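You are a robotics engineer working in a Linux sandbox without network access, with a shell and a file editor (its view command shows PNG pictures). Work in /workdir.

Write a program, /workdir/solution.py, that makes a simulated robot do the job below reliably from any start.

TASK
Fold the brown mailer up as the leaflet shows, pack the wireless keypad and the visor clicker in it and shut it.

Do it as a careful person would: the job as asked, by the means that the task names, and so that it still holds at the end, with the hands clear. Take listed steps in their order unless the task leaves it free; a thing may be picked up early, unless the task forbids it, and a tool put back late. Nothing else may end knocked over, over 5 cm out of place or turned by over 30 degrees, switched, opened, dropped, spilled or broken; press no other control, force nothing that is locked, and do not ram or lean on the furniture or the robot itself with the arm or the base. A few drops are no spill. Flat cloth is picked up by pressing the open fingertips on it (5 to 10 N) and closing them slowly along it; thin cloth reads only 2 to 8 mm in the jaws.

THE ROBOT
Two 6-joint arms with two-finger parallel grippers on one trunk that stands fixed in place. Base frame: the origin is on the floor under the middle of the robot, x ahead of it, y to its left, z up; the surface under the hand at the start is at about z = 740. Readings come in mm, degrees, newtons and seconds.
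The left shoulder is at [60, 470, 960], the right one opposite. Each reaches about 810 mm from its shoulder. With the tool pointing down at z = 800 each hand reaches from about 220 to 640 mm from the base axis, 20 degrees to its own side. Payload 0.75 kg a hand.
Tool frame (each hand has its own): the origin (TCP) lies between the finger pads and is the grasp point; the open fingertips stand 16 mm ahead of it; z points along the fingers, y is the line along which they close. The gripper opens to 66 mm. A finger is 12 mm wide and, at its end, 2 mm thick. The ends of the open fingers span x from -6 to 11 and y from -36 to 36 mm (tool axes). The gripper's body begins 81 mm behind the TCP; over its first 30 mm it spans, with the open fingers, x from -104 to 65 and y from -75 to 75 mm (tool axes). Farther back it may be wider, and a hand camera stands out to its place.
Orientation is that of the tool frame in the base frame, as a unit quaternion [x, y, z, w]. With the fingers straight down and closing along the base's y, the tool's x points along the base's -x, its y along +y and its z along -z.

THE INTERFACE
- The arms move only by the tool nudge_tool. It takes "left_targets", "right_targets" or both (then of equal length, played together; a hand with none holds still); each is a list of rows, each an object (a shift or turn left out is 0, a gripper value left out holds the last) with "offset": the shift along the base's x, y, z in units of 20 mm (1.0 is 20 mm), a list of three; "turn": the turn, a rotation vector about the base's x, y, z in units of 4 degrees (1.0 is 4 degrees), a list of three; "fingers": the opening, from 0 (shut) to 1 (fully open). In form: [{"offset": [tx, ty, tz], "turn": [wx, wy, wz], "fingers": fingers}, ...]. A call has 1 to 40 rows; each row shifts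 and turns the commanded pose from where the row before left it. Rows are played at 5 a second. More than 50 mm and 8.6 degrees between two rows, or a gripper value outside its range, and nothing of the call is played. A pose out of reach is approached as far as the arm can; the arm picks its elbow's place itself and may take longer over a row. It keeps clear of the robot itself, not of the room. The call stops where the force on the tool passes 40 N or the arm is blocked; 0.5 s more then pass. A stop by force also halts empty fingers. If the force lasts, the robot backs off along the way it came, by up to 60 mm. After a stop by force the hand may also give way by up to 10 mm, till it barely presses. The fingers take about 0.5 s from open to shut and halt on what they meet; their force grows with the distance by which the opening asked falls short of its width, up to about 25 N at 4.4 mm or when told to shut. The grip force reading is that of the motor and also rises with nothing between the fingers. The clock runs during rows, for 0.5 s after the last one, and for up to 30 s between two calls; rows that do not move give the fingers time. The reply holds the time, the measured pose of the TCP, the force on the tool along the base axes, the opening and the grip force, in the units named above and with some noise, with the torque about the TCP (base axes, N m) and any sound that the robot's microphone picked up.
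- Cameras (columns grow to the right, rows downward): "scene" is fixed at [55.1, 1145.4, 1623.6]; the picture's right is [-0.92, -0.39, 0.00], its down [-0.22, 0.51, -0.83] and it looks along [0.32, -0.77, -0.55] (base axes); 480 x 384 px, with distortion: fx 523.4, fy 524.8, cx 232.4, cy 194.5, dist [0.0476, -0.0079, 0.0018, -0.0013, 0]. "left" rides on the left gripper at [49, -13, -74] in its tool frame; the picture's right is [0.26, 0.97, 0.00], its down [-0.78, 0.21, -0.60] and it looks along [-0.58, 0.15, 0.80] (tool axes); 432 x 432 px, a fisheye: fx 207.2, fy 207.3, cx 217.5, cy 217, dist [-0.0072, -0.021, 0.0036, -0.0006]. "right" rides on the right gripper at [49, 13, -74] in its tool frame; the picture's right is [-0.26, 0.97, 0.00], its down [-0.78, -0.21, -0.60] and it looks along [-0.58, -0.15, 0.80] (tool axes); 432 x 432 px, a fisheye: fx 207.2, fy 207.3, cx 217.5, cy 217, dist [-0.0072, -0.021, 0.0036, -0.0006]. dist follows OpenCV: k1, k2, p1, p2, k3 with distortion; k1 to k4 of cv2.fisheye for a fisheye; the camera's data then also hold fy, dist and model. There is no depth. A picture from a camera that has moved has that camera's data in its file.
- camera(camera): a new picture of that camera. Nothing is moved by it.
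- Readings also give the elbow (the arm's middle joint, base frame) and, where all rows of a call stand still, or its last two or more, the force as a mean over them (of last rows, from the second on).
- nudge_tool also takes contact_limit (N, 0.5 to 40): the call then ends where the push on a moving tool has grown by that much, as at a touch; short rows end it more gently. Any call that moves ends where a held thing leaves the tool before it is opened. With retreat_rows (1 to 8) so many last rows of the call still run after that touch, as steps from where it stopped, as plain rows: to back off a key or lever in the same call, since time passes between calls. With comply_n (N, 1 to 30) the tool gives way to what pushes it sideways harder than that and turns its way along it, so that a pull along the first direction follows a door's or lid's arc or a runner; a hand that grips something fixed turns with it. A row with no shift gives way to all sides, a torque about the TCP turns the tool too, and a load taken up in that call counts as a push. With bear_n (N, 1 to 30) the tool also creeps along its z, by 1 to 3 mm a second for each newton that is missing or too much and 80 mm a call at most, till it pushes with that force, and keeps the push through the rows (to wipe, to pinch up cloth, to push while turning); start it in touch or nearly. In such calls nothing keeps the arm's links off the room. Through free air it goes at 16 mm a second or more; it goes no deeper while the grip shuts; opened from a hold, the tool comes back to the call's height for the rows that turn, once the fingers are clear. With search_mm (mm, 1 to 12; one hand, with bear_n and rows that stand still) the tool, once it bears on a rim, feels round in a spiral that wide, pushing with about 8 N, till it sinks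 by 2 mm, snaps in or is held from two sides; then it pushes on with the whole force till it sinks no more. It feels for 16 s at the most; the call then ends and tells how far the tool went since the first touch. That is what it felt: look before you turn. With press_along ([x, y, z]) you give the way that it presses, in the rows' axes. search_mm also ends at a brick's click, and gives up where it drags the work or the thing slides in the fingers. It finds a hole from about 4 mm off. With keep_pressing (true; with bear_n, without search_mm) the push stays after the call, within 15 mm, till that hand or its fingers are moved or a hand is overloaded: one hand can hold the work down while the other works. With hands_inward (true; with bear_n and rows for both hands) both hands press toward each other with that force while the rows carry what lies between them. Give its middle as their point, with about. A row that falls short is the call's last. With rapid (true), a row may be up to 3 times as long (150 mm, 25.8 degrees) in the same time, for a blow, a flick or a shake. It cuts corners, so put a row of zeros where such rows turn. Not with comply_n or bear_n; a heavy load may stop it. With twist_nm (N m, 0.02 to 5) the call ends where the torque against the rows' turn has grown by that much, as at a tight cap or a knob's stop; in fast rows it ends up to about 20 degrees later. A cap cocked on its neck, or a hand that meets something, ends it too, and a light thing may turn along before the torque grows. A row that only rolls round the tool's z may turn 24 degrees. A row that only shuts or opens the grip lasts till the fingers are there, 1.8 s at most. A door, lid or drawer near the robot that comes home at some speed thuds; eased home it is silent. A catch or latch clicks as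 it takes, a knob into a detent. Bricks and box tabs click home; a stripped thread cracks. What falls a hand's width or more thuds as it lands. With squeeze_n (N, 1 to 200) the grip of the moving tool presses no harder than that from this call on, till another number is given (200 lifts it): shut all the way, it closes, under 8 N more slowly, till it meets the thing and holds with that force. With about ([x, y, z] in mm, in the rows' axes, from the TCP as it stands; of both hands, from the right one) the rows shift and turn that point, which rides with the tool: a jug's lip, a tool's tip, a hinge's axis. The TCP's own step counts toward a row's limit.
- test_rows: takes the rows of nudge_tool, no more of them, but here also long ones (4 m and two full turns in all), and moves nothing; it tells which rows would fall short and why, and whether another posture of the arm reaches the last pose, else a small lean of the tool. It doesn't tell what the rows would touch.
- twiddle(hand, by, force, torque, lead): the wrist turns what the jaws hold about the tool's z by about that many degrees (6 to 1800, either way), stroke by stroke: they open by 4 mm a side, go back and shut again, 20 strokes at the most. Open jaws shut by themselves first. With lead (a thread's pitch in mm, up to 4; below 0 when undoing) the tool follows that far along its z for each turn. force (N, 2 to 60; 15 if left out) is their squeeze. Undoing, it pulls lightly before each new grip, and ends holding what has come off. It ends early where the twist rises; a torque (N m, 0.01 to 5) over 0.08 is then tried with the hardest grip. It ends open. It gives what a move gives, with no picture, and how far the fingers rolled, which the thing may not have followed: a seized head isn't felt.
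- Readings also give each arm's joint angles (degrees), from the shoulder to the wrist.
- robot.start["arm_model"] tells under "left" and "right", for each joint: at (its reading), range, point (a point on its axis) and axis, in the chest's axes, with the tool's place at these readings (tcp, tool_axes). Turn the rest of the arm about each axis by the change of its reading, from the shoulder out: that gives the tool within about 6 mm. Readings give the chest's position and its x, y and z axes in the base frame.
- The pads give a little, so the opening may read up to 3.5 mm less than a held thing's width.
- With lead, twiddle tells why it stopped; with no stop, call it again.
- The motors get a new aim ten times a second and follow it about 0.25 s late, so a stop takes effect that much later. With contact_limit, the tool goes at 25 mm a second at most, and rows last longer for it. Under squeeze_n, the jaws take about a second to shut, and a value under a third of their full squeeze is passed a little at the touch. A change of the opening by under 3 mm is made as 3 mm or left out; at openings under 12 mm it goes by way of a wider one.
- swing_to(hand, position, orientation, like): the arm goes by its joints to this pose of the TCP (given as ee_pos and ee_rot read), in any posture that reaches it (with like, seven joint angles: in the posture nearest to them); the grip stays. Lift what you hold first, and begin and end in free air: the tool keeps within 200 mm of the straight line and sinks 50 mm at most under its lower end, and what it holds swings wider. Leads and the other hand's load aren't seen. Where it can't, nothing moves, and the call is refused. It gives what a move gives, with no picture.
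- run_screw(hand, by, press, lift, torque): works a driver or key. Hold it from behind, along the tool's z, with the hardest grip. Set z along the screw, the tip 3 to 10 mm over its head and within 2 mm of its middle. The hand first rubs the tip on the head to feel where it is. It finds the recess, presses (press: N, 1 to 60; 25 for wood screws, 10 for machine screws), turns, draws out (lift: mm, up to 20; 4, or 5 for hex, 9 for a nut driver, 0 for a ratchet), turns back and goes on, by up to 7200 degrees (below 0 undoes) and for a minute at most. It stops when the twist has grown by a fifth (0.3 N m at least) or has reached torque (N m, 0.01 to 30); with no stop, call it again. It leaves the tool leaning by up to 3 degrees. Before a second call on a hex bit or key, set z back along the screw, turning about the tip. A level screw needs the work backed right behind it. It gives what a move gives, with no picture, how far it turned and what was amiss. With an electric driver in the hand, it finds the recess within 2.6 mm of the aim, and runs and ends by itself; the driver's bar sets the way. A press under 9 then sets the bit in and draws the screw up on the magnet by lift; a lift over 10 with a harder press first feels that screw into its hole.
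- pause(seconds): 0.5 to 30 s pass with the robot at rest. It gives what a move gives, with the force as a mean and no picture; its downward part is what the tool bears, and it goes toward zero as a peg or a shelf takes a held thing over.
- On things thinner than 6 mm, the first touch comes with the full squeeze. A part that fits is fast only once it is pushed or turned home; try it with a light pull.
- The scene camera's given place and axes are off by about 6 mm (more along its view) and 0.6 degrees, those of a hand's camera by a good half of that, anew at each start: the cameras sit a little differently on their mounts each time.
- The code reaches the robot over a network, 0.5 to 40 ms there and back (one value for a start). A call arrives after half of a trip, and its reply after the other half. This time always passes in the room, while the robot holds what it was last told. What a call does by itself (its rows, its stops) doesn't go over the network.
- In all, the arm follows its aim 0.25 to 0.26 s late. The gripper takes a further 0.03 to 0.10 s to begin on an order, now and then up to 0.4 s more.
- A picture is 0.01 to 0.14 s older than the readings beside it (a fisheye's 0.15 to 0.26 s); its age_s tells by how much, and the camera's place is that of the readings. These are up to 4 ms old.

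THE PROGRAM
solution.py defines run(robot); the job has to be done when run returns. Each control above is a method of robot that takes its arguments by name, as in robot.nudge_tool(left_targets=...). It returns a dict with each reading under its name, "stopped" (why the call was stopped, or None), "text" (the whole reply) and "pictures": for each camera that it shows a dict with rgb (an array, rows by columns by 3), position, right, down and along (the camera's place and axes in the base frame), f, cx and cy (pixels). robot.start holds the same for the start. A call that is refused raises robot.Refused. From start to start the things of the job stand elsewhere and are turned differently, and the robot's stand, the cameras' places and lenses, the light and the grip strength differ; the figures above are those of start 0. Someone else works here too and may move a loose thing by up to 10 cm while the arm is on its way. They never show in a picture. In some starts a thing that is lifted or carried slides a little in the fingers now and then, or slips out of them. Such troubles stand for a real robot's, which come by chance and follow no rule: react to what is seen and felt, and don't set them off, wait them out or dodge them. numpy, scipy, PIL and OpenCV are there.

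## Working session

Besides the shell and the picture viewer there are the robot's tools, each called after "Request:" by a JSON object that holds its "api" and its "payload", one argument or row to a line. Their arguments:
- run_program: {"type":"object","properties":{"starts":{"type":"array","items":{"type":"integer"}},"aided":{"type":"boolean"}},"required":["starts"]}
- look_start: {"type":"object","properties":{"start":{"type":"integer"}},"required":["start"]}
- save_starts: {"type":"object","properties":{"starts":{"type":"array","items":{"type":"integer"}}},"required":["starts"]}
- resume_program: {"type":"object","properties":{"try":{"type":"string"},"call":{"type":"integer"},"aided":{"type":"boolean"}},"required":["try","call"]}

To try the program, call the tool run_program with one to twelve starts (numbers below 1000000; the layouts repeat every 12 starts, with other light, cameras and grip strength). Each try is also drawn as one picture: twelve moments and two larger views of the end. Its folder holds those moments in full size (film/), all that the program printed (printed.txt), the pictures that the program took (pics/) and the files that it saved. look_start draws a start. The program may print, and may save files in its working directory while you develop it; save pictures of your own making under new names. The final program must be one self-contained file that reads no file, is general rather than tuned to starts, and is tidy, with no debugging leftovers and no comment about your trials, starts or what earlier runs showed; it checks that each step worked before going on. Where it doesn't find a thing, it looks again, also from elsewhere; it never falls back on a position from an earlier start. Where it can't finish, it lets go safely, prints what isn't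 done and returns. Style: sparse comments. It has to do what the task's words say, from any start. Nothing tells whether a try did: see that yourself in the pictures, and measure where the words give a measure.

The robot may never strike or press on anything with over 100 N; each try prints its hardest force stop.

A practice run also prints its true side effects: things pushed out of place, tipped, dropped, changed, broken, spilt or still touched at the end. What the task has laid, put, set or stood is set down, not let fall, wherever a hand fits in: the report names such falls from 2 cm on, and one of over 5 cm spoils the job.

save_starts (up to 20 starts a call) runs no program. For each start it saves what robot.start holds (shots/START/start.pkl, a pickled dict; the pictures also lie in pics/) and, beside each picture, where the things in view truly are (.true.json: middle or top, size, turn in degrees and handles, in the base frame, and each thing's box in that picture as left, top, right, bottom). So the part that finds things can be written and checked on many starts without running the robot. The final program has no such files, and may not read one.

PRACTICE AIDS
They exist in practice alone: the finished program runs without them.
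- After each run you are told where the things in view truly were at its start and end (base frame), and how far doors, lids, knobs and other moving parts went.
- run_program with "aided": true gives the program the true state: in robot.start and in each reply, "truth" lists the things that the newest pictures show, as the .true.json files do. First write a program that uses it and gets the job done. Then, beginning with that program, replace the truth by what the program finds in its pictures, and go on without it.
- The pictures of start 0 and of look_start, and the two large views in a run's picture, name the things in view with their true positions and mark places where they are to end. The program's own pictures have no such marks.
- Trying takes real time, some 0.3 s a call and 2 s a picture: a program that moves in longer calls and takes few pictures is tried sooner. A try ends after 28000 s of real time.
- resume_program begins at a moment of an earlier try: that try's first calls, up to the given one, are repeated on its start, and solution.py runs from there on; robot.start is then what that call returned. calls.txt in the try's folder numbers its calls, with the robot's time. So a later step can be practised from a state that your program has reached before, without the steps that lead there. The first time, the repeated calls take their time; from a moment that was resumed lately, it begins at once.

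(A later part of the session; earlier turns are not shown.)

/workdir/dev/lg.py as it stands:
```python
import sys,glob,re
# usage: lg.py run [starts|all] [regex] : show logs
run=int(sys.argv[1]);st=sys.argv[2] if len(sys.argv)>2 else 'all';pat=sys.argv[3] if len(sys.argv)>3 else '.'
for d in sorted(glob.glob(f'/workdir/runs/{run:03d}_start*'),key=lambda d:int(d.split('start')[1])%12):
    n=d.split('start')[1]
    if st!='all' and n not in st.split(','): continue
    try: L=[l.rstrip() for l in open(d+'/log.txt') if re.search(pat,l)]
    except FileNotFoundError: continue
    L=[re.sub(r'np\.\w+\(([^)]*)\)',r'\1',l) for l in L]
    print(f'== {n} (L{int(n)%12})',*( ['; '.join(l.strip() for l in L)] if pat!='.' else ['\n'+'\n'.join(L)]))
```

```bash
cd /workdir && python3 dev/lg.py 72 all "hook z|Trying|FAILED" | cut -c1-900; echo; python3 dev/lg.py 66 all "hook z" | cut -c1-600
```

```text
== 84 (L0) Trying to bring the mailer within reach: a hand is blocked; hook z 7.9 in -6.0 up -22.7 6.0; hook z 1.1 in -0.7 up -4.6 6.0; hook z 2.0 in 0.7 up -3.4 6.0; hook z 1.4 in -1.2 up -5.2 6.0; hook z 5.7 in -6.0 up -5.7 6.0; hook z 1.6 in -1.6 up -3.1 6.0; hook z 1.1 in 0.2 up -2.9 6.0; hook z 1.1 in 0.3 up -2.5 6.0; Trying to shut the lid: a wing catches on its wall; Trying to shut the lid: the right hand has no room; Trying to shut the lid: the right hand has no room; Trying to shut the lid: the right hand has no room; Trying to shut the lid: the right hand has no room; Trying to shut the lid: the right hand has no room; FAILED step 14 shut the lid at call 1237 t 1942
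== 85 (L1) hook z 4.9 in -2.1 up -17.2 6.0; hook z -0.3 in -2.1 up -6.1 6.0; hook z 6.0 in -6.0 up -11.3 6.0; hook z -0.7 in -1.1 up 0.3 6.0; hook z -0.4 in -0.1 up -1.3 6.0; hook z -4.0 in -2.1 up -3.7 0.0
== 86 (L2) hook z -0.1 in -4.7 up -20.0 6.0; hook z 0.1 in -1.5 up -17.2 6.0; Trying to raise the back wall: the mailer has slipped; hook z -0.3 in -1.7 up -20.0 6.0; hook z -0.0 in -3.2 up -8.0 6.0; Trying to raise the back wall: the mailer has slipped; hook z 0.2 in -1.7 up -3.8 6.0; hook z 0.2 in -1.0 up -3.0 6.0; hook z 0.3 in -1.4 up -3.0 6.0; hook z -4.0 in -1.0 up -3.4 0.0; Trying to pack the keypad: the keypad is not in the box; Trying to shut the lid: a wing catches on its wall; Trying to shut the lid: the left hand finds no free way; Trying to shut the lid: the left hand finds no free way; Trying to shut the lid: the left hand finds no free way; Trying to shut the lid: the left hand finds no free way; Trying to shut the lid: the left hand finds no free way; FAILED step 14 shut the lid at call 1582 t 2454
== 87 (L3) hook z 2.6 in 0.1 up -0.4 6.0; hook z 0.5 in -2.0 up -1.4 6.0; Trying to raise the front wall: the right hand meets something; Trying to raise the front wall: a hand is blocked; hook z 0.4 in -1.5 up -5.3 6.0; hook z 0.4 in -1.8 up -3.9 6.0; Trying to roll the right side wall in: the right side wall does not lock; Trying to roll the right side wall in: a hand is blocked; Trying to roll the right side wall in: the right arm cannot reach; Trying to roll the right side wall in: the right arm cannot reach; Trying to roll the right side wall in: the right arm cannot reach; Trying to roll the right side wall in: the right arm cannot reach; FAILED step 6 roll the right side wall in at call 863 t 1365
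== 88 (L4) hook z 1.4 in -2.9 up -19.8 6.0; hook z 1.1 in -1.5 up -6.3 6.0; Trying to raise the back wall: the right arm cannot reach; hook z 0.5 in -0.2 up 0.6 6.0; hook z 1.4 in -1.6 up -4.5 6.0; hook z 1.5 in -1.8 up -3.7 6.0; hook z 0.8 in 0.6 up -1.9 6.0; hook z 0.6 in 0.6 up -2.0 6.0; hook z 1.0 in 0.4 up -0.1 6.0; hook z 0.7 in -0.5 up -1.5 6.0
== 89 (L5) hook z 1.2 in -1.3 up -1.4 6.0; hook z -0.4 in -0.1 up -3.0 6.0; hook z 0.7 in -0.7 up -3.5 6.0; hook z 0.7 in -0.1 up -3.3 6.0; hook z 0.6 in 0.3 up -4.4 6.0; hook z 0.9 in 0.4 up -3.4 6.0; Trying to pack the clicker: the clicker is not in the box
== 90 (L6) hook z -0.2 in -0.4 up -13.6 6.0; hook z 6.4 in -1.2 up -6.3 6.0; hook z -1.2 in -1.4 up -3.8 6.0; hook z 0.2 in -0.3 up -1.8 6.0; hook z 0.2 in -0.6 up -3.3 6.0; hook z 1.3 in -0.5 up -4.0 6.0; hook z 1.4 in -0.7 up -2.6 6.0
== 91 (L7) hook z 1.4 in -1.0 up -15.8 6.0; hook z 1.6 in -1.9 up -18.3 6.0; Trying to raise the back wall: the mailer has slipped; hook z 1.6 in -1.7 up -18.8 6.0; hook z 1.6 in -1.5 up -21.5 6.0; Trying to raise the back wall: the mailer has slipped; hook z 1.3 in -1.5 up -20.9 6.0; hook z 1.5 in -1.8 up -7.5 6.0; Trying to raise the back wall: the mailer has slipped; hook z 0.5 in -1.8 up -7.8 6.0; hook z 0.7 in -1.7 up -2.7 6.0; hook z 1.3 in -1.6 up -4.1 6.0; hook z 1.3 in -1.5 up -4.8 6.0; hook z 1.3 in -1.4 up -4.2 6.0; Trying to roll the right side wall in: a hand is blocked; FAILED step 6 roll the right side wall in at call 945 t 1429
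== 92 (L8) hook z 0.3 in 0.0 up -16.9 6.0; hook z 0.1 in -0.9 up -18.2 6.0; Trying to raise the back wall: the mailer has slipped; hook z 0.2 in -1.9 up -8.3 6.0; hook z 0.3 in -1.5 up -6.8 6.0; Trying to raise the back wall: the back wall does not stay up; Trying to raise the back wall: a hand is blocked; hook z 0.3 in -1.7 up -0.2 6.0; hook z -4.0 in -0.6 up -3.5 0.0; hook z 0.9 in -0.4 up -3.9 6.0; hook z 0.8 in -0.5 up -3.3 6.0; hook z 0.6 in -0.5 up -3.4 6.0; hook z 0.6 in -0.9 up -4.2 6.0
== 93 (L9) hook z -1.9 in -3.2 up -18.7 6.0; hook z -1.5 in -3.0 up -20.1 6.0; Trying to raise the back wall: the mailer has slipped; hook z -1.7 in -3.4 up -18.2 6.0; hook z -1.7 in -2.7 up -20.1 6.0; Trying to raise the back wall: the mailer has slipped; hook z -2.0 in -2.8 up -22.7 6.0; hook z -1.7 in -1.1 up -19.1 6.0; Trying to raise the back wall: the mailer has slipped; hook z -1.6 in -4.2 up -25.0 6.0; hook z -1.4 in -2.9 up -21.1 6.0; Trying to raise the back wall: the mailer has slipped; hook z -1.7 in -3.0 up -24.1 6.0; hook z -1.7 in -0.8 up -19.6 6.0; Trying to raise the back wall: the mailer has slipped; hook z -1.8 in -4.6 up -20.8 6.0; Trying to raise the back wall: the mailer has slipped; FAILED step 2 raise the back wall at call 760 t 1011
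== 94 (L10) hook z -0.5 in -0.6 up -21.9 6.0; hook z -0.4 in -0.9 up -20.8 6.0; Trying to raise the back wall: the mailer has slipped; hook z -0.7 in -1.0 up -6.2 6.0; hook z -4.0 in -0.4 up -2.7 0.0; hook z -0.5 in -2.0 up -7.4 6.0; hook z -0.6 in -1.6 up -4.0 6.0; hook z -4.0 in -2.2 up -5.0 0.0; Trying to fold the left wing: the left wing does not stay bent
== 95 (L11) hook z 1.8 in -0.7 up -5.1 6.0; hook z 0.1 in -0.7 up -6.9 6.0; hook z 0.3 in -2.1 up -4.8 6.0; hook z 1.2 in -0.7 up -4.5 6.0; hook z 1.1 in -1.1 up -5.1 6.0; hook z 1.0 in -0.6 up -5.3 6.0; hook z 1.2 in -0.7 up -3.9 6.0; Trying to roll the right side wall in: the right side wall does not lift; hook z 1.2 in -1.0 up -5.2 6.0; hook z 1.1 in -1.7 up -6.4 6.0; hook z 0.7 in -0.0 up -2.1 6.0; hook z 0.7 in -0.3 up -3.1 6.0; hook z 0.8 in -0.5 up -1.7 6.0; hook z 0.8 in -0.0 up -1.5 6.0

== 72 (L0) hook z 4.0 in -1.4 up -17.2 6.0; hook z 2.2 in 0.7 up -2.5 6.0; hook z 1.7 in -0.9 up -2.5 6.0; hook z 1.5 in 0.3 up -3.1 6.0; hook z 1.5 in -6.0 up -10.8 6.0; hook z 1.3 in 0.4 up -2.2 6.0; hook z 1.2 in 0.4 up -3.4 6.0; hook z 1.2 in 0.8 up -3.6 6.0; hook z 1.4 in 1.0 up -4.5 6.0; hook z 1.4 in -2.6 up -7.2 6.0
== 73 (L1) hook z -0.6 in -1.2 up -14.0 6.0; hook z -0.7 in -2.4 up -4.2 6.0; hook z -1.2 in -0.6 up -3.4 6.0; hook z -0.2 in -0.8 up -3.3 6.0; hook z -0.7 in -0.5 up -3.3 6.0; hook z -0.5 in -0.7 up -2.3 6.0; hook z 6.0 in -6.0 up -9.5 6.0; hook z -4.0 in -0.3 up -3.6 0.0; hook z -4.0 in -5.1 up -10.0 0.0
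== 74 (L2) hook z 4.2 in -2.1 up -3.3 6.0; hook z 0.2 in -0.4 up 0.5 6.0; hook z 0.3 in -0.4 up -3.8 6.0; hook z 0.3 in -0.3 up -3.6 6.0; hook z -4.0 in -1.6 up -4.7 0.0; hook z -4.0 in -5.7 up -10.4 0.0
== 75 (L3) hook z 0.5 in -0.1 up -1.0 6.0; hook z 0.6 in -1.2 up -0.9 6.0; hook z 0.4 in -1.7 up -5.6 6.0; hook z 0.2 in -1.8 up -4.4 6.0; hook z -4.0 in -0.6 up -2.7 0.0
== 76 (L4) hook z 1.2 in -0.0 up -1.1 6.0; hook z 0.6 in -1.3 up -3.8 6.0; hook z 1.7 in 0.4 up -2.5 6.0; hook z 0.8 in -0.9 up -3.6 6.0
== 77 (L5) hook z 0.7 in -1.4 up -2.2 6.0; hook z -1.1 in -1.2 up 0.5 6.0; hook z 0.5 in -0.2 up -4.2 6.0; hook z 0.4 in -0.2 up -3.7 6.0; hook z 0.3 in -0.0 up -2.2 6.0; hook z 0.3 in -0.6 up -4.0 6.0; hook z 0.5 in -0.2 up -3.6 6.0; hook z 1.1 in -0.9 up -4.7 6.0; hook z 1.0 in -1.1 up -4.0 6.0; hook z 0.9 in -0.9 up -3.7 6.0; hook z 0.8 in -1.6 up -5.2 6.0
== 78 (L6) hook z 0.2 in -1.6 up -2.3 6.0; hook z -0.6 in 0.8 up -1.2 6.0; hook z 0.3 in -0.3 up -2.8 6.0
== 79 (L7) hook z 1.3 in -1.6 up -1.8 6.0; hook z 0.8 in 0.0 up 1.1 6.0; hook z 1.4 in -0.7 up -2.1 6.0; hook z 1.5 in -0.8 up -2.3 6.0
== 80 (L8) hook z 2.6 in -1.8 up -3.5 6.0; hook z 0.1 in 0.5 up -1.0 6.0; hook z -4.0 in -0.7 up -2.8 0.0; hook z 0.4 in -0.8 up -5.1 6.0; hook z 0.4 in -1.0 up -5.1 6.0; hook z 0.5 in -0.9 up -4.5 6.0; hook z 0.5 in -0.8 up -5.3 6.0; hook z 0.5 in -3.5 up -7.8 6.0
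== 81 (L9) hook z -1.2 in -0.2 up 0.2 6.0; hook z 0.6 in -2.3 up -5.2 6.0; hook z -0.5 in -1.8 up -4.4 6.0; hook z -0.5 in -1.0 up -3.5 6.0; hook z -0.4 in -0.5 up -2.9 6.0; hook z -0.4 in -0.8 up -3.6 6.0; hook z -0.6 in -0.6 up -4.1 6.0; hook z -0.4 in -0.3 up -3.9 6.0; hook z -0.6 in -0.9 up -4.3 6.0; hook z -0.7 in -1.3 up -5.1 6.0; hook z -0.6 in -3.6 up -9.1 6.0
== 82 (L10) hook z -0.4 in -1.6 up -1.3 6.0; hook z -1.1 in 0.7 up 1.7 6.0; hook z -0.2 in -0.4 up -3.9 6.0; hook z -0.6 in -0.1 up -5.4 6.0; hook z -0.5 in -0.3 up -3.5 6.0; hook z -4.0 in -1.2 up -5.2 0.0
== 83 (L11) hook z 1.2 in -1.1 up -2.6 6.0; hook z -0.7 in -0.7 up -3.8 6.0; hook z 0.5 in -0.2 up -3.1 6.0; hook z 1.5 in 0.4 up -1.7 6.0; hook z 1.2 in 1.1 up -1.1 6.0; hook z 1.0 in 1.5 up -0.9 6.0
```

```bash
cd /workdir && python3 dev/lg.py 72 87 | cut -c1-220 | head -70
```

```text
== 87 (L3) 
/workdir/runs/072_start87
calibrated [ 342.8  -73.3 -140.8] 0.29 26
item clicker [ 669.6  116.5 -142.3] 0.89
item keypad [ 284.  -343.3   79.3] 0.89
MARK 0 call 72 t 136 cpu 16
spot [370.   8.] -91.0
blank [343.5 -73.2] -140.8 scene 280 0.93
item clicker [791.3 234.1 259.1] 0.51
item keypad [ 362.4 -358.5 -100.9] 0.53
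slide [-70. -10.   3.] [112.  85.   3.] (0, 0)
  slid [array([-0.8,  2.4, -3.3]), array([ 4.1, -4.9, -0.1])]
blank [386.1  11.1] -103.4 scene 251 0.88
item clicker [818.3  45.9 300.8] 0.5
item keypad [ 362.4 -358.8 -101.2] 0.54
slide [-70. -10.   3.] [125.   0.   3.] (0, 0)
  slid [array([-3. ,  1.4, -0.1]), array([-0. , -1.1, -0.6])]
blank [381.1   7. ] -95.5 scene 247 0.85
item clicker [640.1 -18.   17.7] 0.35
item keypad [ 362.6 -358.6 -101.2] 0.53
slide [-112.   85.    3.] [125.   0.   3.] (0, 0)
  slid [array([ 1.8,  3.4, -0.3]), array([ 2.6, -1.7,  0.1])]
blank [375.6   8.7] -93.0 scene 244 0.85
item clicker [818.1  46.4 300. ] 0.49
item keypad [ 362.6 -358.4 -100.9] 0.54
[200] make_room: box=370,14,-92 Rtop=1 | saw  0.72
MARK 1 call 200 t 323 cpu 27
[218] back_wall: box=371,12,-92 | saw  0.67
  hook z 2.6 in 0.1 up -0.4 6.0
[235] lift: box=371,12,-93 back=8 lid=-2 | saw back=8 Rbe=-2 0.62
  [247] ODD stopped in row 5 (right hand): the held thing left the tool; the commanded pose is now the measured one
  [253] ODD stopped in row 4 (right hand): the held thing left the tool; the commanded pose is now the measured one
[261] back_wall: box=369,8,-95 back=76 front=1 lid=-1 Rbe=5 Rwing=-1 | saw back=76 Rbe=6 0.60
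MARK 2 call 263 t 417 cpu 29
slide [-70. -10.   3.] [125.   0.   3.] (0, 0)
  slid [array([-0.1,  1.8, -0.2]), array([-1.4, -0.4, -0.1])]
[299] move_to: box=368,12,-91 back=75 | saw  0.63
[314] front_wall: box=369,11,-91 back=74 | saw  0.67
  hook z 0.5 in -2.0 up -1.4 6.0
[334] lift: box=371,10,-91 front=17 | saw front=17 0.64
[353] front_wall: box=372,9,-91 | saw front=13 0.60
Trying to raise the front wall: the right hand meets something
   ^ at 356 ['front_wall', 'reach', 'settle']
[359] failed:  | r tip [ 59.9 -89.4   4.7] aim [ 60.  -88.2   2.1] F [15.1 -7.5 18.7] w 66.0
[368] recover:  | saw front=15 Lfe=6 Rfe=3 0.59
[378] recover:  | saw front=15 Lfe=4 Rfe=1 0.68
[394] front_wall: box=374,8,-91 | saw front=13 0.61
  [400] ODD stopped in row 27 (right hand): the force on the tool passed its limit at 40 N (the readings are from after the stop); the commanded pose is now the measured one
Trying to raise the front wall: a hand is blocked
   ^ at 400 ['front_wall', 'go', 'run', 'send', 'play', 'lose_track']
[403] failed: box=375,8,-90 front=147 Lfe=-29 Rfe=-29 Router=1 | r tip [60.6 -3.6 31.6] aim [60.6 -3.6 31.6] F [ 3.4 -2.   7.2] w 29.8
[412] recover: box=388,2,-79 back=71 front=82 Lfe=-12 Rfe=-12 Router=0 | saw front=83 Lfe=3 Rfe=-13 0.57 OFF Lfe=3/-12
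[425] recover:  | saw front=82 Lfe=-10 Rfe=-10 0.64
slide [-70. -10.   3.] [125.   0.   3.] (0, 0)
  slid [array([-1.9,  1.1,  0. ]), array([-3. , -1.6,  0. ])]
[461] move_to: box=366,11,-89 back=70 front=81 lid=0 | saw  0.58
MARK 3 call 461 t 695 cpu 38
[478] hold_middle: box=367,13,-89 | saw  0.55
[493] ear: back=66 Lbe=80 | saw Lbe=79 Lfe=-12 back=65 0.60
[508] ear: front=72 Lfe=85 Rbe=6 | saw Lbe=79 Lfe=78 front=90 0.55 OFF front=90/72
MARK 4 call 508 t 780 cpu 42
[526] hold_middle: box=368,12,-89 | saw  0.58 OFF front=89/72
[542] ear: back=64 Rbe=83 Rtop=0 | saw Rbe=82 Rfe=-17 back=65 0.62 OFF front=84/72
[558] ear: front=74 Rfe=85 | saw Rbe=82 Rfe=83 front=74 0.74
MARK 5 call 558 t 872 cpu 44
  hook z 0.4 in -1.5 up -5.3 6.0
[578] lift: Router=1 | saw Router=1 Rtop=-1 Rinner=-0 0.74
  hook z 0.4 in -1.8 up -3.9 6.0
[597] lift: box=369,12,-89 Router=10 | saw Router=12 Rtop=-2 Rinner=-2 0.74
[617] raise_side: Rinner=1 Router=51 Rtop=3 | saw Router=48 Rtop=6 Rinner=5 0.71
```

```bash
cd /workdir && ls /tmp/src_* -d; ls runs/066_start72 | head -30; ls runs | tail -30
```

```text
/tmp/src_065
/tmp/src_072
/tmp/src_ctx10
/tmp/src_ctx12
/tmp/src_ctx5
calls.txt
film
film.png
forces.txt
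log.txt
m
pics
printed.txt
sees.pkl
solution.py
065_start12
066_start72
066_start73
066_start74
066_start75
066_start76
066_start77
066_start78
066_start79
066_start80
066_start81
066_start82
066_start83
067_start81
068_start81
069_start81
070_start81
071_start81
072_start84
072_start85
072_start86
072_start87
072_start88
072_start89
072_start90
072_start91
072_start92
072_start93
072_start94
072_start95
```

```bash
cd /workdir && python3 dev/lg.py 72 87 | cut -c1-220 | tail -n +71; python3 dev/lg.py 72 91 | cut -c1-220 | tail -n +20
```

```text
[628] curl: back=63 front=70 Rbe=96 Rfe=98 Router=93 | r tip [86.5 -4.1 66.4] aim [83.5 -0.  65.7] F [-0.1 -0.2  1.3] w 0.0
[643] curl_side: box=369,13,-89 Rbe=83 Rfe=85 Router=54 | saw Router=52 Rtop=13 Rinner=-3 back=64 front=70 0.75
  [662] ODD stopped in row 39 (right hand): the held thing left the tool; the commanded pose is now the measured one
[668] u5: box=374,16,-89 back=92 front=72 Lbe=81 Rbe=90 Rfe=91 Rinner=112 Rwing=-3 Router=90 Rtop=28 | r tip [66.8 -4.3 32.6] aim [72.2 -8.  25. ] F [ 8.  -4.5 15. ] w 39.3
[672] close: box=372,9,-89 front=73 Lbe=73 Lfe=84 Rfe=89 Rinner=115 Rtop=33 | r tip [78.5 -6.  33.1] aim [85.5 -8.  26.2] F [-13.6   6.3   3.1] w 29.2
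[683] side_wall: front=74 lid=-1 Rbe=89 Rinner=69 Router=89 Rtop=24 | saw Router=88 Rtop=27 Rinner=63 0.65
Trying to roll the right side wall in: the right side wall does not lock
   ^ at 683 ['side_wall']
[686] failed:  | r tip [221.3 -43.5 211.5] aim [221.4 -43.9 212. ] F [-3.   7.  -0.2] w 66.0
[692] recover: back=76 Lbe=74 Rbe=86 Rfe=85 Rinner=68 Rtop=22 | saw Router=53 Rtop=32 Rinner=58 back=76 0.68
[701] recover: Rbe=83 Rwing=-1 Router=54 | saw Router=54 Rtop=35 Rinner=55 back=77 0.75 OFF Rinner=55/68
  [722] ODD right hand out of reach, approached as far as the arm can: row 8 (row 8: joint 6 at its end (1 is at the shoulder); short by 6.0 mm and 2.0 degrees)
Trying to roll the right side wall in: a hand is blocked
   ^ at 722 ['side_wall', 'roll_side', 'go', 'run', 'send', 'play', 'lose_track']
[725] failed: box=373,8,-90 back=92 Lbe=73 Rbe=88 | r tip [103.1  -7.1  79.5] aim [103.1  -7.1  79.5] F [ 4.9 -4.5  3.2] w 51.4
Trying to roll the right side wall in: the right arm cannot reach
   ^ at 727 ['recover', 'back_off', 'move', 'follow', 'joint_path']
[730] failed: Lbe=74 | r tip [101.4  -6.9  79.8] aim [103.1  -7.1  79.5] F [ 3.2 -2.4  2.5] w 37.4
[739] recover: box=373,11,-90 Lbe=72 Rbe=83 Router=52 | saw Router=51 Rtop=39 Rinner=50 back=77 0.59 OFF Rtop=39/22 Rinner=50/68
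[751] recover: back=76 | saw Router=50 Rtop=35 Rinner=56 back=77 0.77 OFF Rtop=35/22
Trying to roll the right side wall in: the right arm cannot reach
   ^ at 773 ['side_wall', 'roll_side', 'go', 'joint_path']
[776] failed: box=376,11,-91 back=92 Lbe=71 lid=0 Rbe=88 | r tip [132.6  -9.6  81.5] aim [132.7 -10.8  81. ] F [-0.4 -0.5 -1.6] w 61.9
[785] recover: box=377,11,-91 back=76 Lbe=69 | saw Router=52 Rtop=25 Rinner=64 back=78 0.61
[795] recover: Rbe=83 | saw Router=50 Rtop=32 Rinner=59 back=77 0.77
The mailer stays where it is: the hands cannot slide the mailer
Trying to roll the right side wall in: the right arm cannot reach
   ^ at 816 ['side_wall', 'roll_side', 'go', 'joint_path']
[819] failed: TILT 1 box=380,10,-92 back=92 Lbe=67 Rbe=88 | r tip [133.3  -9.9  81.3] aim [133.6 -10.8  80.7] F [-2.8  2.8 -0.6] w 61.9
[828] recover: back=76 Lbe=66 | saw Router=50 Rtop=34 Rinner=54 back=79 0.56 OFF Rinner=54/68
[838] recover: Rbe=83 | saw Router=50 Rtop=34 Rinner=57 back=77 0.77
The mailer stays where it is: the hands cannot slide the mailer
Trying to roll the right side wall in: the right arm cannot reach
   ^ at 860 ['side_wall', 'roll_side', 'go', 'joint_path']
[863] failed: box=381,9,-93 back=79 Lbe=65 | r tip [133.7 -11.   80.8] aim [133.5 -10.8  80.5] F [ 1.4 -1.6 -0.2] w 61.9
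FAILED step 6 roll the right side wall in at call 863 t 1365
blank [379.  -23.5] -87.6 scene 290 0.95
item clicker [ 433.5  258.1 -121.3] 0.96
item keypad [ 544.2 -308.4  150.1] 0.89
slide [-125.    0.    3.] [125.   0.   3.] (0, 0)
  slid [array([-1.1,  0. , -0.5]), array([ 0.9,  0.4, -0.4])]
blank [386.1 -22.6] -90.4 scene 289 0.95
item clicker [ 433.6  257.9 -121.2] 0.96
item keypad [ 543.8 -308.3  150. ] 0.9
[209] make_room: box=389,-23,-90 Ltop=1 Rtop=1 | saw  0.76
MARK 1 call 209 t 348 cpu 39
[223] back_wall: box=390,-23,-90 | saw  0.71
  hook z 1.4 in -1.0 up -15.8 6.0
[239] lift: box=384,-22,-92 | saw back=-1 Rbe=-0 0.70
  hook z 1.6 in -1.9 up -18.3 6.0
[259] lift: box=374,-20,-95 Louter=1 Rbe=1 Rtop=0 | saw back=1 Rbe=-1 0.67
Trying to raise the back wall: the mailer has slipped
   ^ at 259 ['back_wall', 'lift']
[262] failed:  | r tip [229.7 -20.1 211.7] aim [229.6 -21.3 211.9] F [-3.1  5.   0.1] w 66.0
[268] recover:  | saw back=3 Rbe=2 0.75
[277] recover: Ltop=0 | saw back=1 Rbe=-0 0.78
slide [-125.    0.    3.] [ 70. -10.   3.] (0, 0)
  slid [array([ 1.4,  0.8, -0.6]), array([-1.6,  0. , -0.5])]
[314] move_to: box=389,-21,-92 Lwing=1 Louter=0 Ltop=1 | saw  0.78
[328] back_wall: box=390,-21,-92 | saw  0.71
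  hook z 1.6 in -1.7 up -18.8 6.0
[348] lift: box=384,-21,-95 back=1 Rbe=0 | saw back=1 Rbe=-2 0.67
  hook z 1.6 in -1.5 up -21.5 6.0
[366] lift: box=378,-19,-97 back=0 Rbe=1 | saw back=1 Rbe=-1 0.66
Trying to raise the back wall: the mailer has slipped
   ^ at 366 ['back_wall', 'lift']
[369] failed:  | r tip [229.8 -27.6 211.3] aim [227.8 -28.2 211.9] F [-3.4  5.3  0.2] w 66.0
[375] recover:  | saw back=3 Rbe=1 0.74
[383] recover: Ltop=0 | saw back=2 Rbe=-0 0.78
slide [-125.    0.    3.] [ 70. -10.   3.] (0, 0)
  slid [array([-1. ,  0.6, -2. ]), array([ 1.3, -1.7, -0.1])]
[420] move_to: box=388,-21,-92 Ltop=1 | saw  0.77
[436] back_wall: box=388,-21,-91 | saw  0.71
  hook z 1.3 in -1.5 up -20.9 6.0
[454] lift: box=383,-21,-94 back=1 Ltop=0 Rbe=0 Rwing=1 | saw back=0 Rbe=-1 0.69
  hook z 1.5 in -1.8 up -7.5 6.0
[469] lift: box=377,-20,-97 back=6 lid=-2 Rwing=0 | saw back=5 Rbe=-2 0.65
Trying to raise the back wall: the mailer has slipped
   ^ at 469 ['back_wall', 'lift']
[472] failed:  | r tip [230.3 -23.9 209.9] aim [227.4 -25.9 211.9] F [-3.2  5.2  0.1] w 66.0
[478] recover:  | saw back=6 Rbe=1 0.72
[486] recover:  | saw back=5 Rbe=-0 0.78
slide [-125.    0.    3.] [ 70. -10.   3.] (0, 0)
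  slid [array([ 0.9,  0. , -0.7]), array([-0. , -1.2, -0.3])]
[524] move_to: box=389,-21,-92 | saw  0.77
[541] back_wall:  | saw  0.65
  [555] ODD stopped in row 4 (right hand): the held thing left the tool; the commanded pose is now the measured one
[567] back_wall: box=381,-22,-95 back=65 front=1 lid=0 Rbe=6 Rwing=-1 Rtop=1 | saw back=66 Rbe=11 0.73
MARK 2 call 569 t 812 cpu 56
slide [-125.    0.    3.] [125.   0.   3.] (0, 0)
  slid [array([-4.1,  3.6, -3.7]), array([-0.5,  1. , -0.1])]
[608] move_to: box=390,-20,-90 back=64 | saw  0.80
[622] front_wall: box=390,-22,-90 | saw  0.82
  hook z 0.5 in -1.8 up -7.8 6.0
[639] lift: box=391,-22,-90 | saw front=1 0.82
  hook z 0.7 in -1.7 up -2.7 6.0
[659] lift: front=25 | saw front=21 0.83
[674] front_wall: box=392,-24,-90 | saw front=24 0.72
[694] front_wall: box=393,-24,-90 back=63 front=95 Lfe=-41 Rfe=-41 | saw front=92 Lfe=-38 Rfe=-40 back=64 0.83
MARK 3 call 694 t 994 cpu 61
[711] hold_middle: box=394,-24,-90 | saw  0.84
[727] ear: back=56 Lbe=83 | saw Lbe=82 Lfe=-41 back=57 0.83
[741] ear: front=89 Lfe=85 | saw Lbe=81 Lfe=84 front=90 0.88
MARK 4 call 741 t 1076 cpu 63
[758] hold_middle:  | saw  0.82
[776] ear: back=54 Rbe=84 | saw Rbe=85 Rfe=-42 back=54 0.84
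[789] ear: front=88 Rfe=87 | saw Rbe=85 Rfe=89 front=88 0.78
MARK 5 call 789 t 1165 cpu 66
  hook z 1.3 in -1.6 up -4.1 6.0
[805] lift: box=394,-24,-89 Rinner=-1 Router=1 Rtop=-1 | saw Router=2 Rtop=-3 Rinner=-2 0.77
  hook z 1.3 in -1.5 up -4.8 6.0
[820] lift: Rinner=0 Rtop=0 | saw Router=2 Rtop=-2 Rinner=-0 0.77
  hook z 1.3 in -1.4 up -4.2 6.0
[836] lift: Router=11 | saw Router=12 Rtop=-2 Rinner=-1 0.77
[855] raise_side: box=395,-24,-89 Rinner=1 Router=50 Rtop=1 | saw Router=42 Rtop=12 Rinner=6 0.73 OFF Router=42/50
[864] curl: back=55 front=87 Rbe=92 Rfe=90 Rinner=2 Router=90 Rtop=25 | r tip [85.2 -0.5 69.4] aim [83.5 -0.  65.7] F [0.6 0.8 5.9] w 0.0
[879] curl_side: box=395,-25,-89 Lwing=0 Rbe=84 Rfe=87 Rinner=1 Router=51 Rtop=20 | saw Router=50 Rtop=15 Rinner=10 back=54 front=85 0.89
[898] u5: box=397,-19,-89 back=81 Lbe=79 Rbe=89 Rfe=89 Rinner=80 Router=88 Rtop=69 | r tip [69.3 -8.3 28.2] aim [72.2 -8.  25. ] F [ 3.4 -2.4  2.5] w 38.4
  [899] ODD stopped in row 7 (right hand): the held thing left the tool; the commanded pose is now the measured one
  [901] ODD stopped in row 2 (right hand): the held thing left the tool; the commanded pose is now the measured one
[906] close: box=396,-29,-88 back=82 Lbe=68 Rbe=90 Rfe=90 Rinner=115 Router=90 Rtop=65 | r tip [88.2 -8.  24.4] aim [85.5 -8.  26.2] F [-1.4  0.2  0. ] w 8.7
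[911] S10: box=397,-29,-88 Rinner=114 Rtop=66 | r tip [88.7 -7.8 13.1] aim [88.2 -8.  17.4] F [ 0.3 -0.2 11.5] w 9.3
[917] S15: Rinner=113 Rtop=67 | r tip [88.6 -7.8 12.7] aim [88.2 -8.  12.2] F [ 1.5  0.5 19.3] w 9.0
  [920] ODD stopped in row 3 (right hand): the force on the tool passed its limit at 40 N (the readings are from after the stop); the commanded pose is now the measured one
Trying to roll the right side wall in: a hand is blocked
   ^ at 920 ['side_wall', 'seat_side', 'go', 'run', 'send', 'play', 'lose_track']
[923] failed:  | r tip [88.3 -7.4 12.5] aim [88.3 -7.4 12.5] F [ 4.4 -2.6  1.3] w 8.7
[932] recover: TILT 11 box=391,-42,-89 back=81 Lbe=66 Linner=1 Louter=3 Ltop=1 Rbe=89 Rfe=89 Rinner=96 Router=88 Rtop=53 | saw Router=87 Rtop=13 Rinner=19 back=74 0.49 OFF Rinner=19/96 Rtop=13/53 back=74/81 FIT [-3.3  6.
[945] recover: TILT 66 box=275,-36,-82 front=85 Lbe=67 Lfe=84 Lwing=1 Louter=1 Rbe=84 Rfe=87 Rinner=67 Rwing=1 Router=52 Rtop=38 | saw Router=87 Rtop=13 Rinner=19 back=74 0.19 OFF Rinner=19/67 Rtop=13/38 Router=87/52 FIT
Traceback (most recent call last):
  File "solution.py", line 2551, in play
    try: ok = W.attempt(*step)
              ~~~~~~~~~^^^^^^^
  File "solution.py", line 2414, in attempt
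    self.recover()
    ~~~~~~~~~~~~^^
  File "solution.py", line 2407, in recover
    self.see(*creases, closely=True, unsure=True)
    ~~~~~~~~^^^^^^^^^^^^^^^^^^^^^^^^^^^^^^^^^^^^^
  File "solution.py", line 2519, in see
    assert R.truth['brown mailer'].get('tilt', 0) < 40, 'box tipped'
           ^^^^^^^^^^^^^^^^^^^^^^^^^^^^^^^^^^^^^^^^^^^
AssertionError: box tipped
CRASH AssertionError('box tipped') in ['attempt', 'recover', 'see']
FAILED step 6 roll the right side wall in at call 945 t 1429
```

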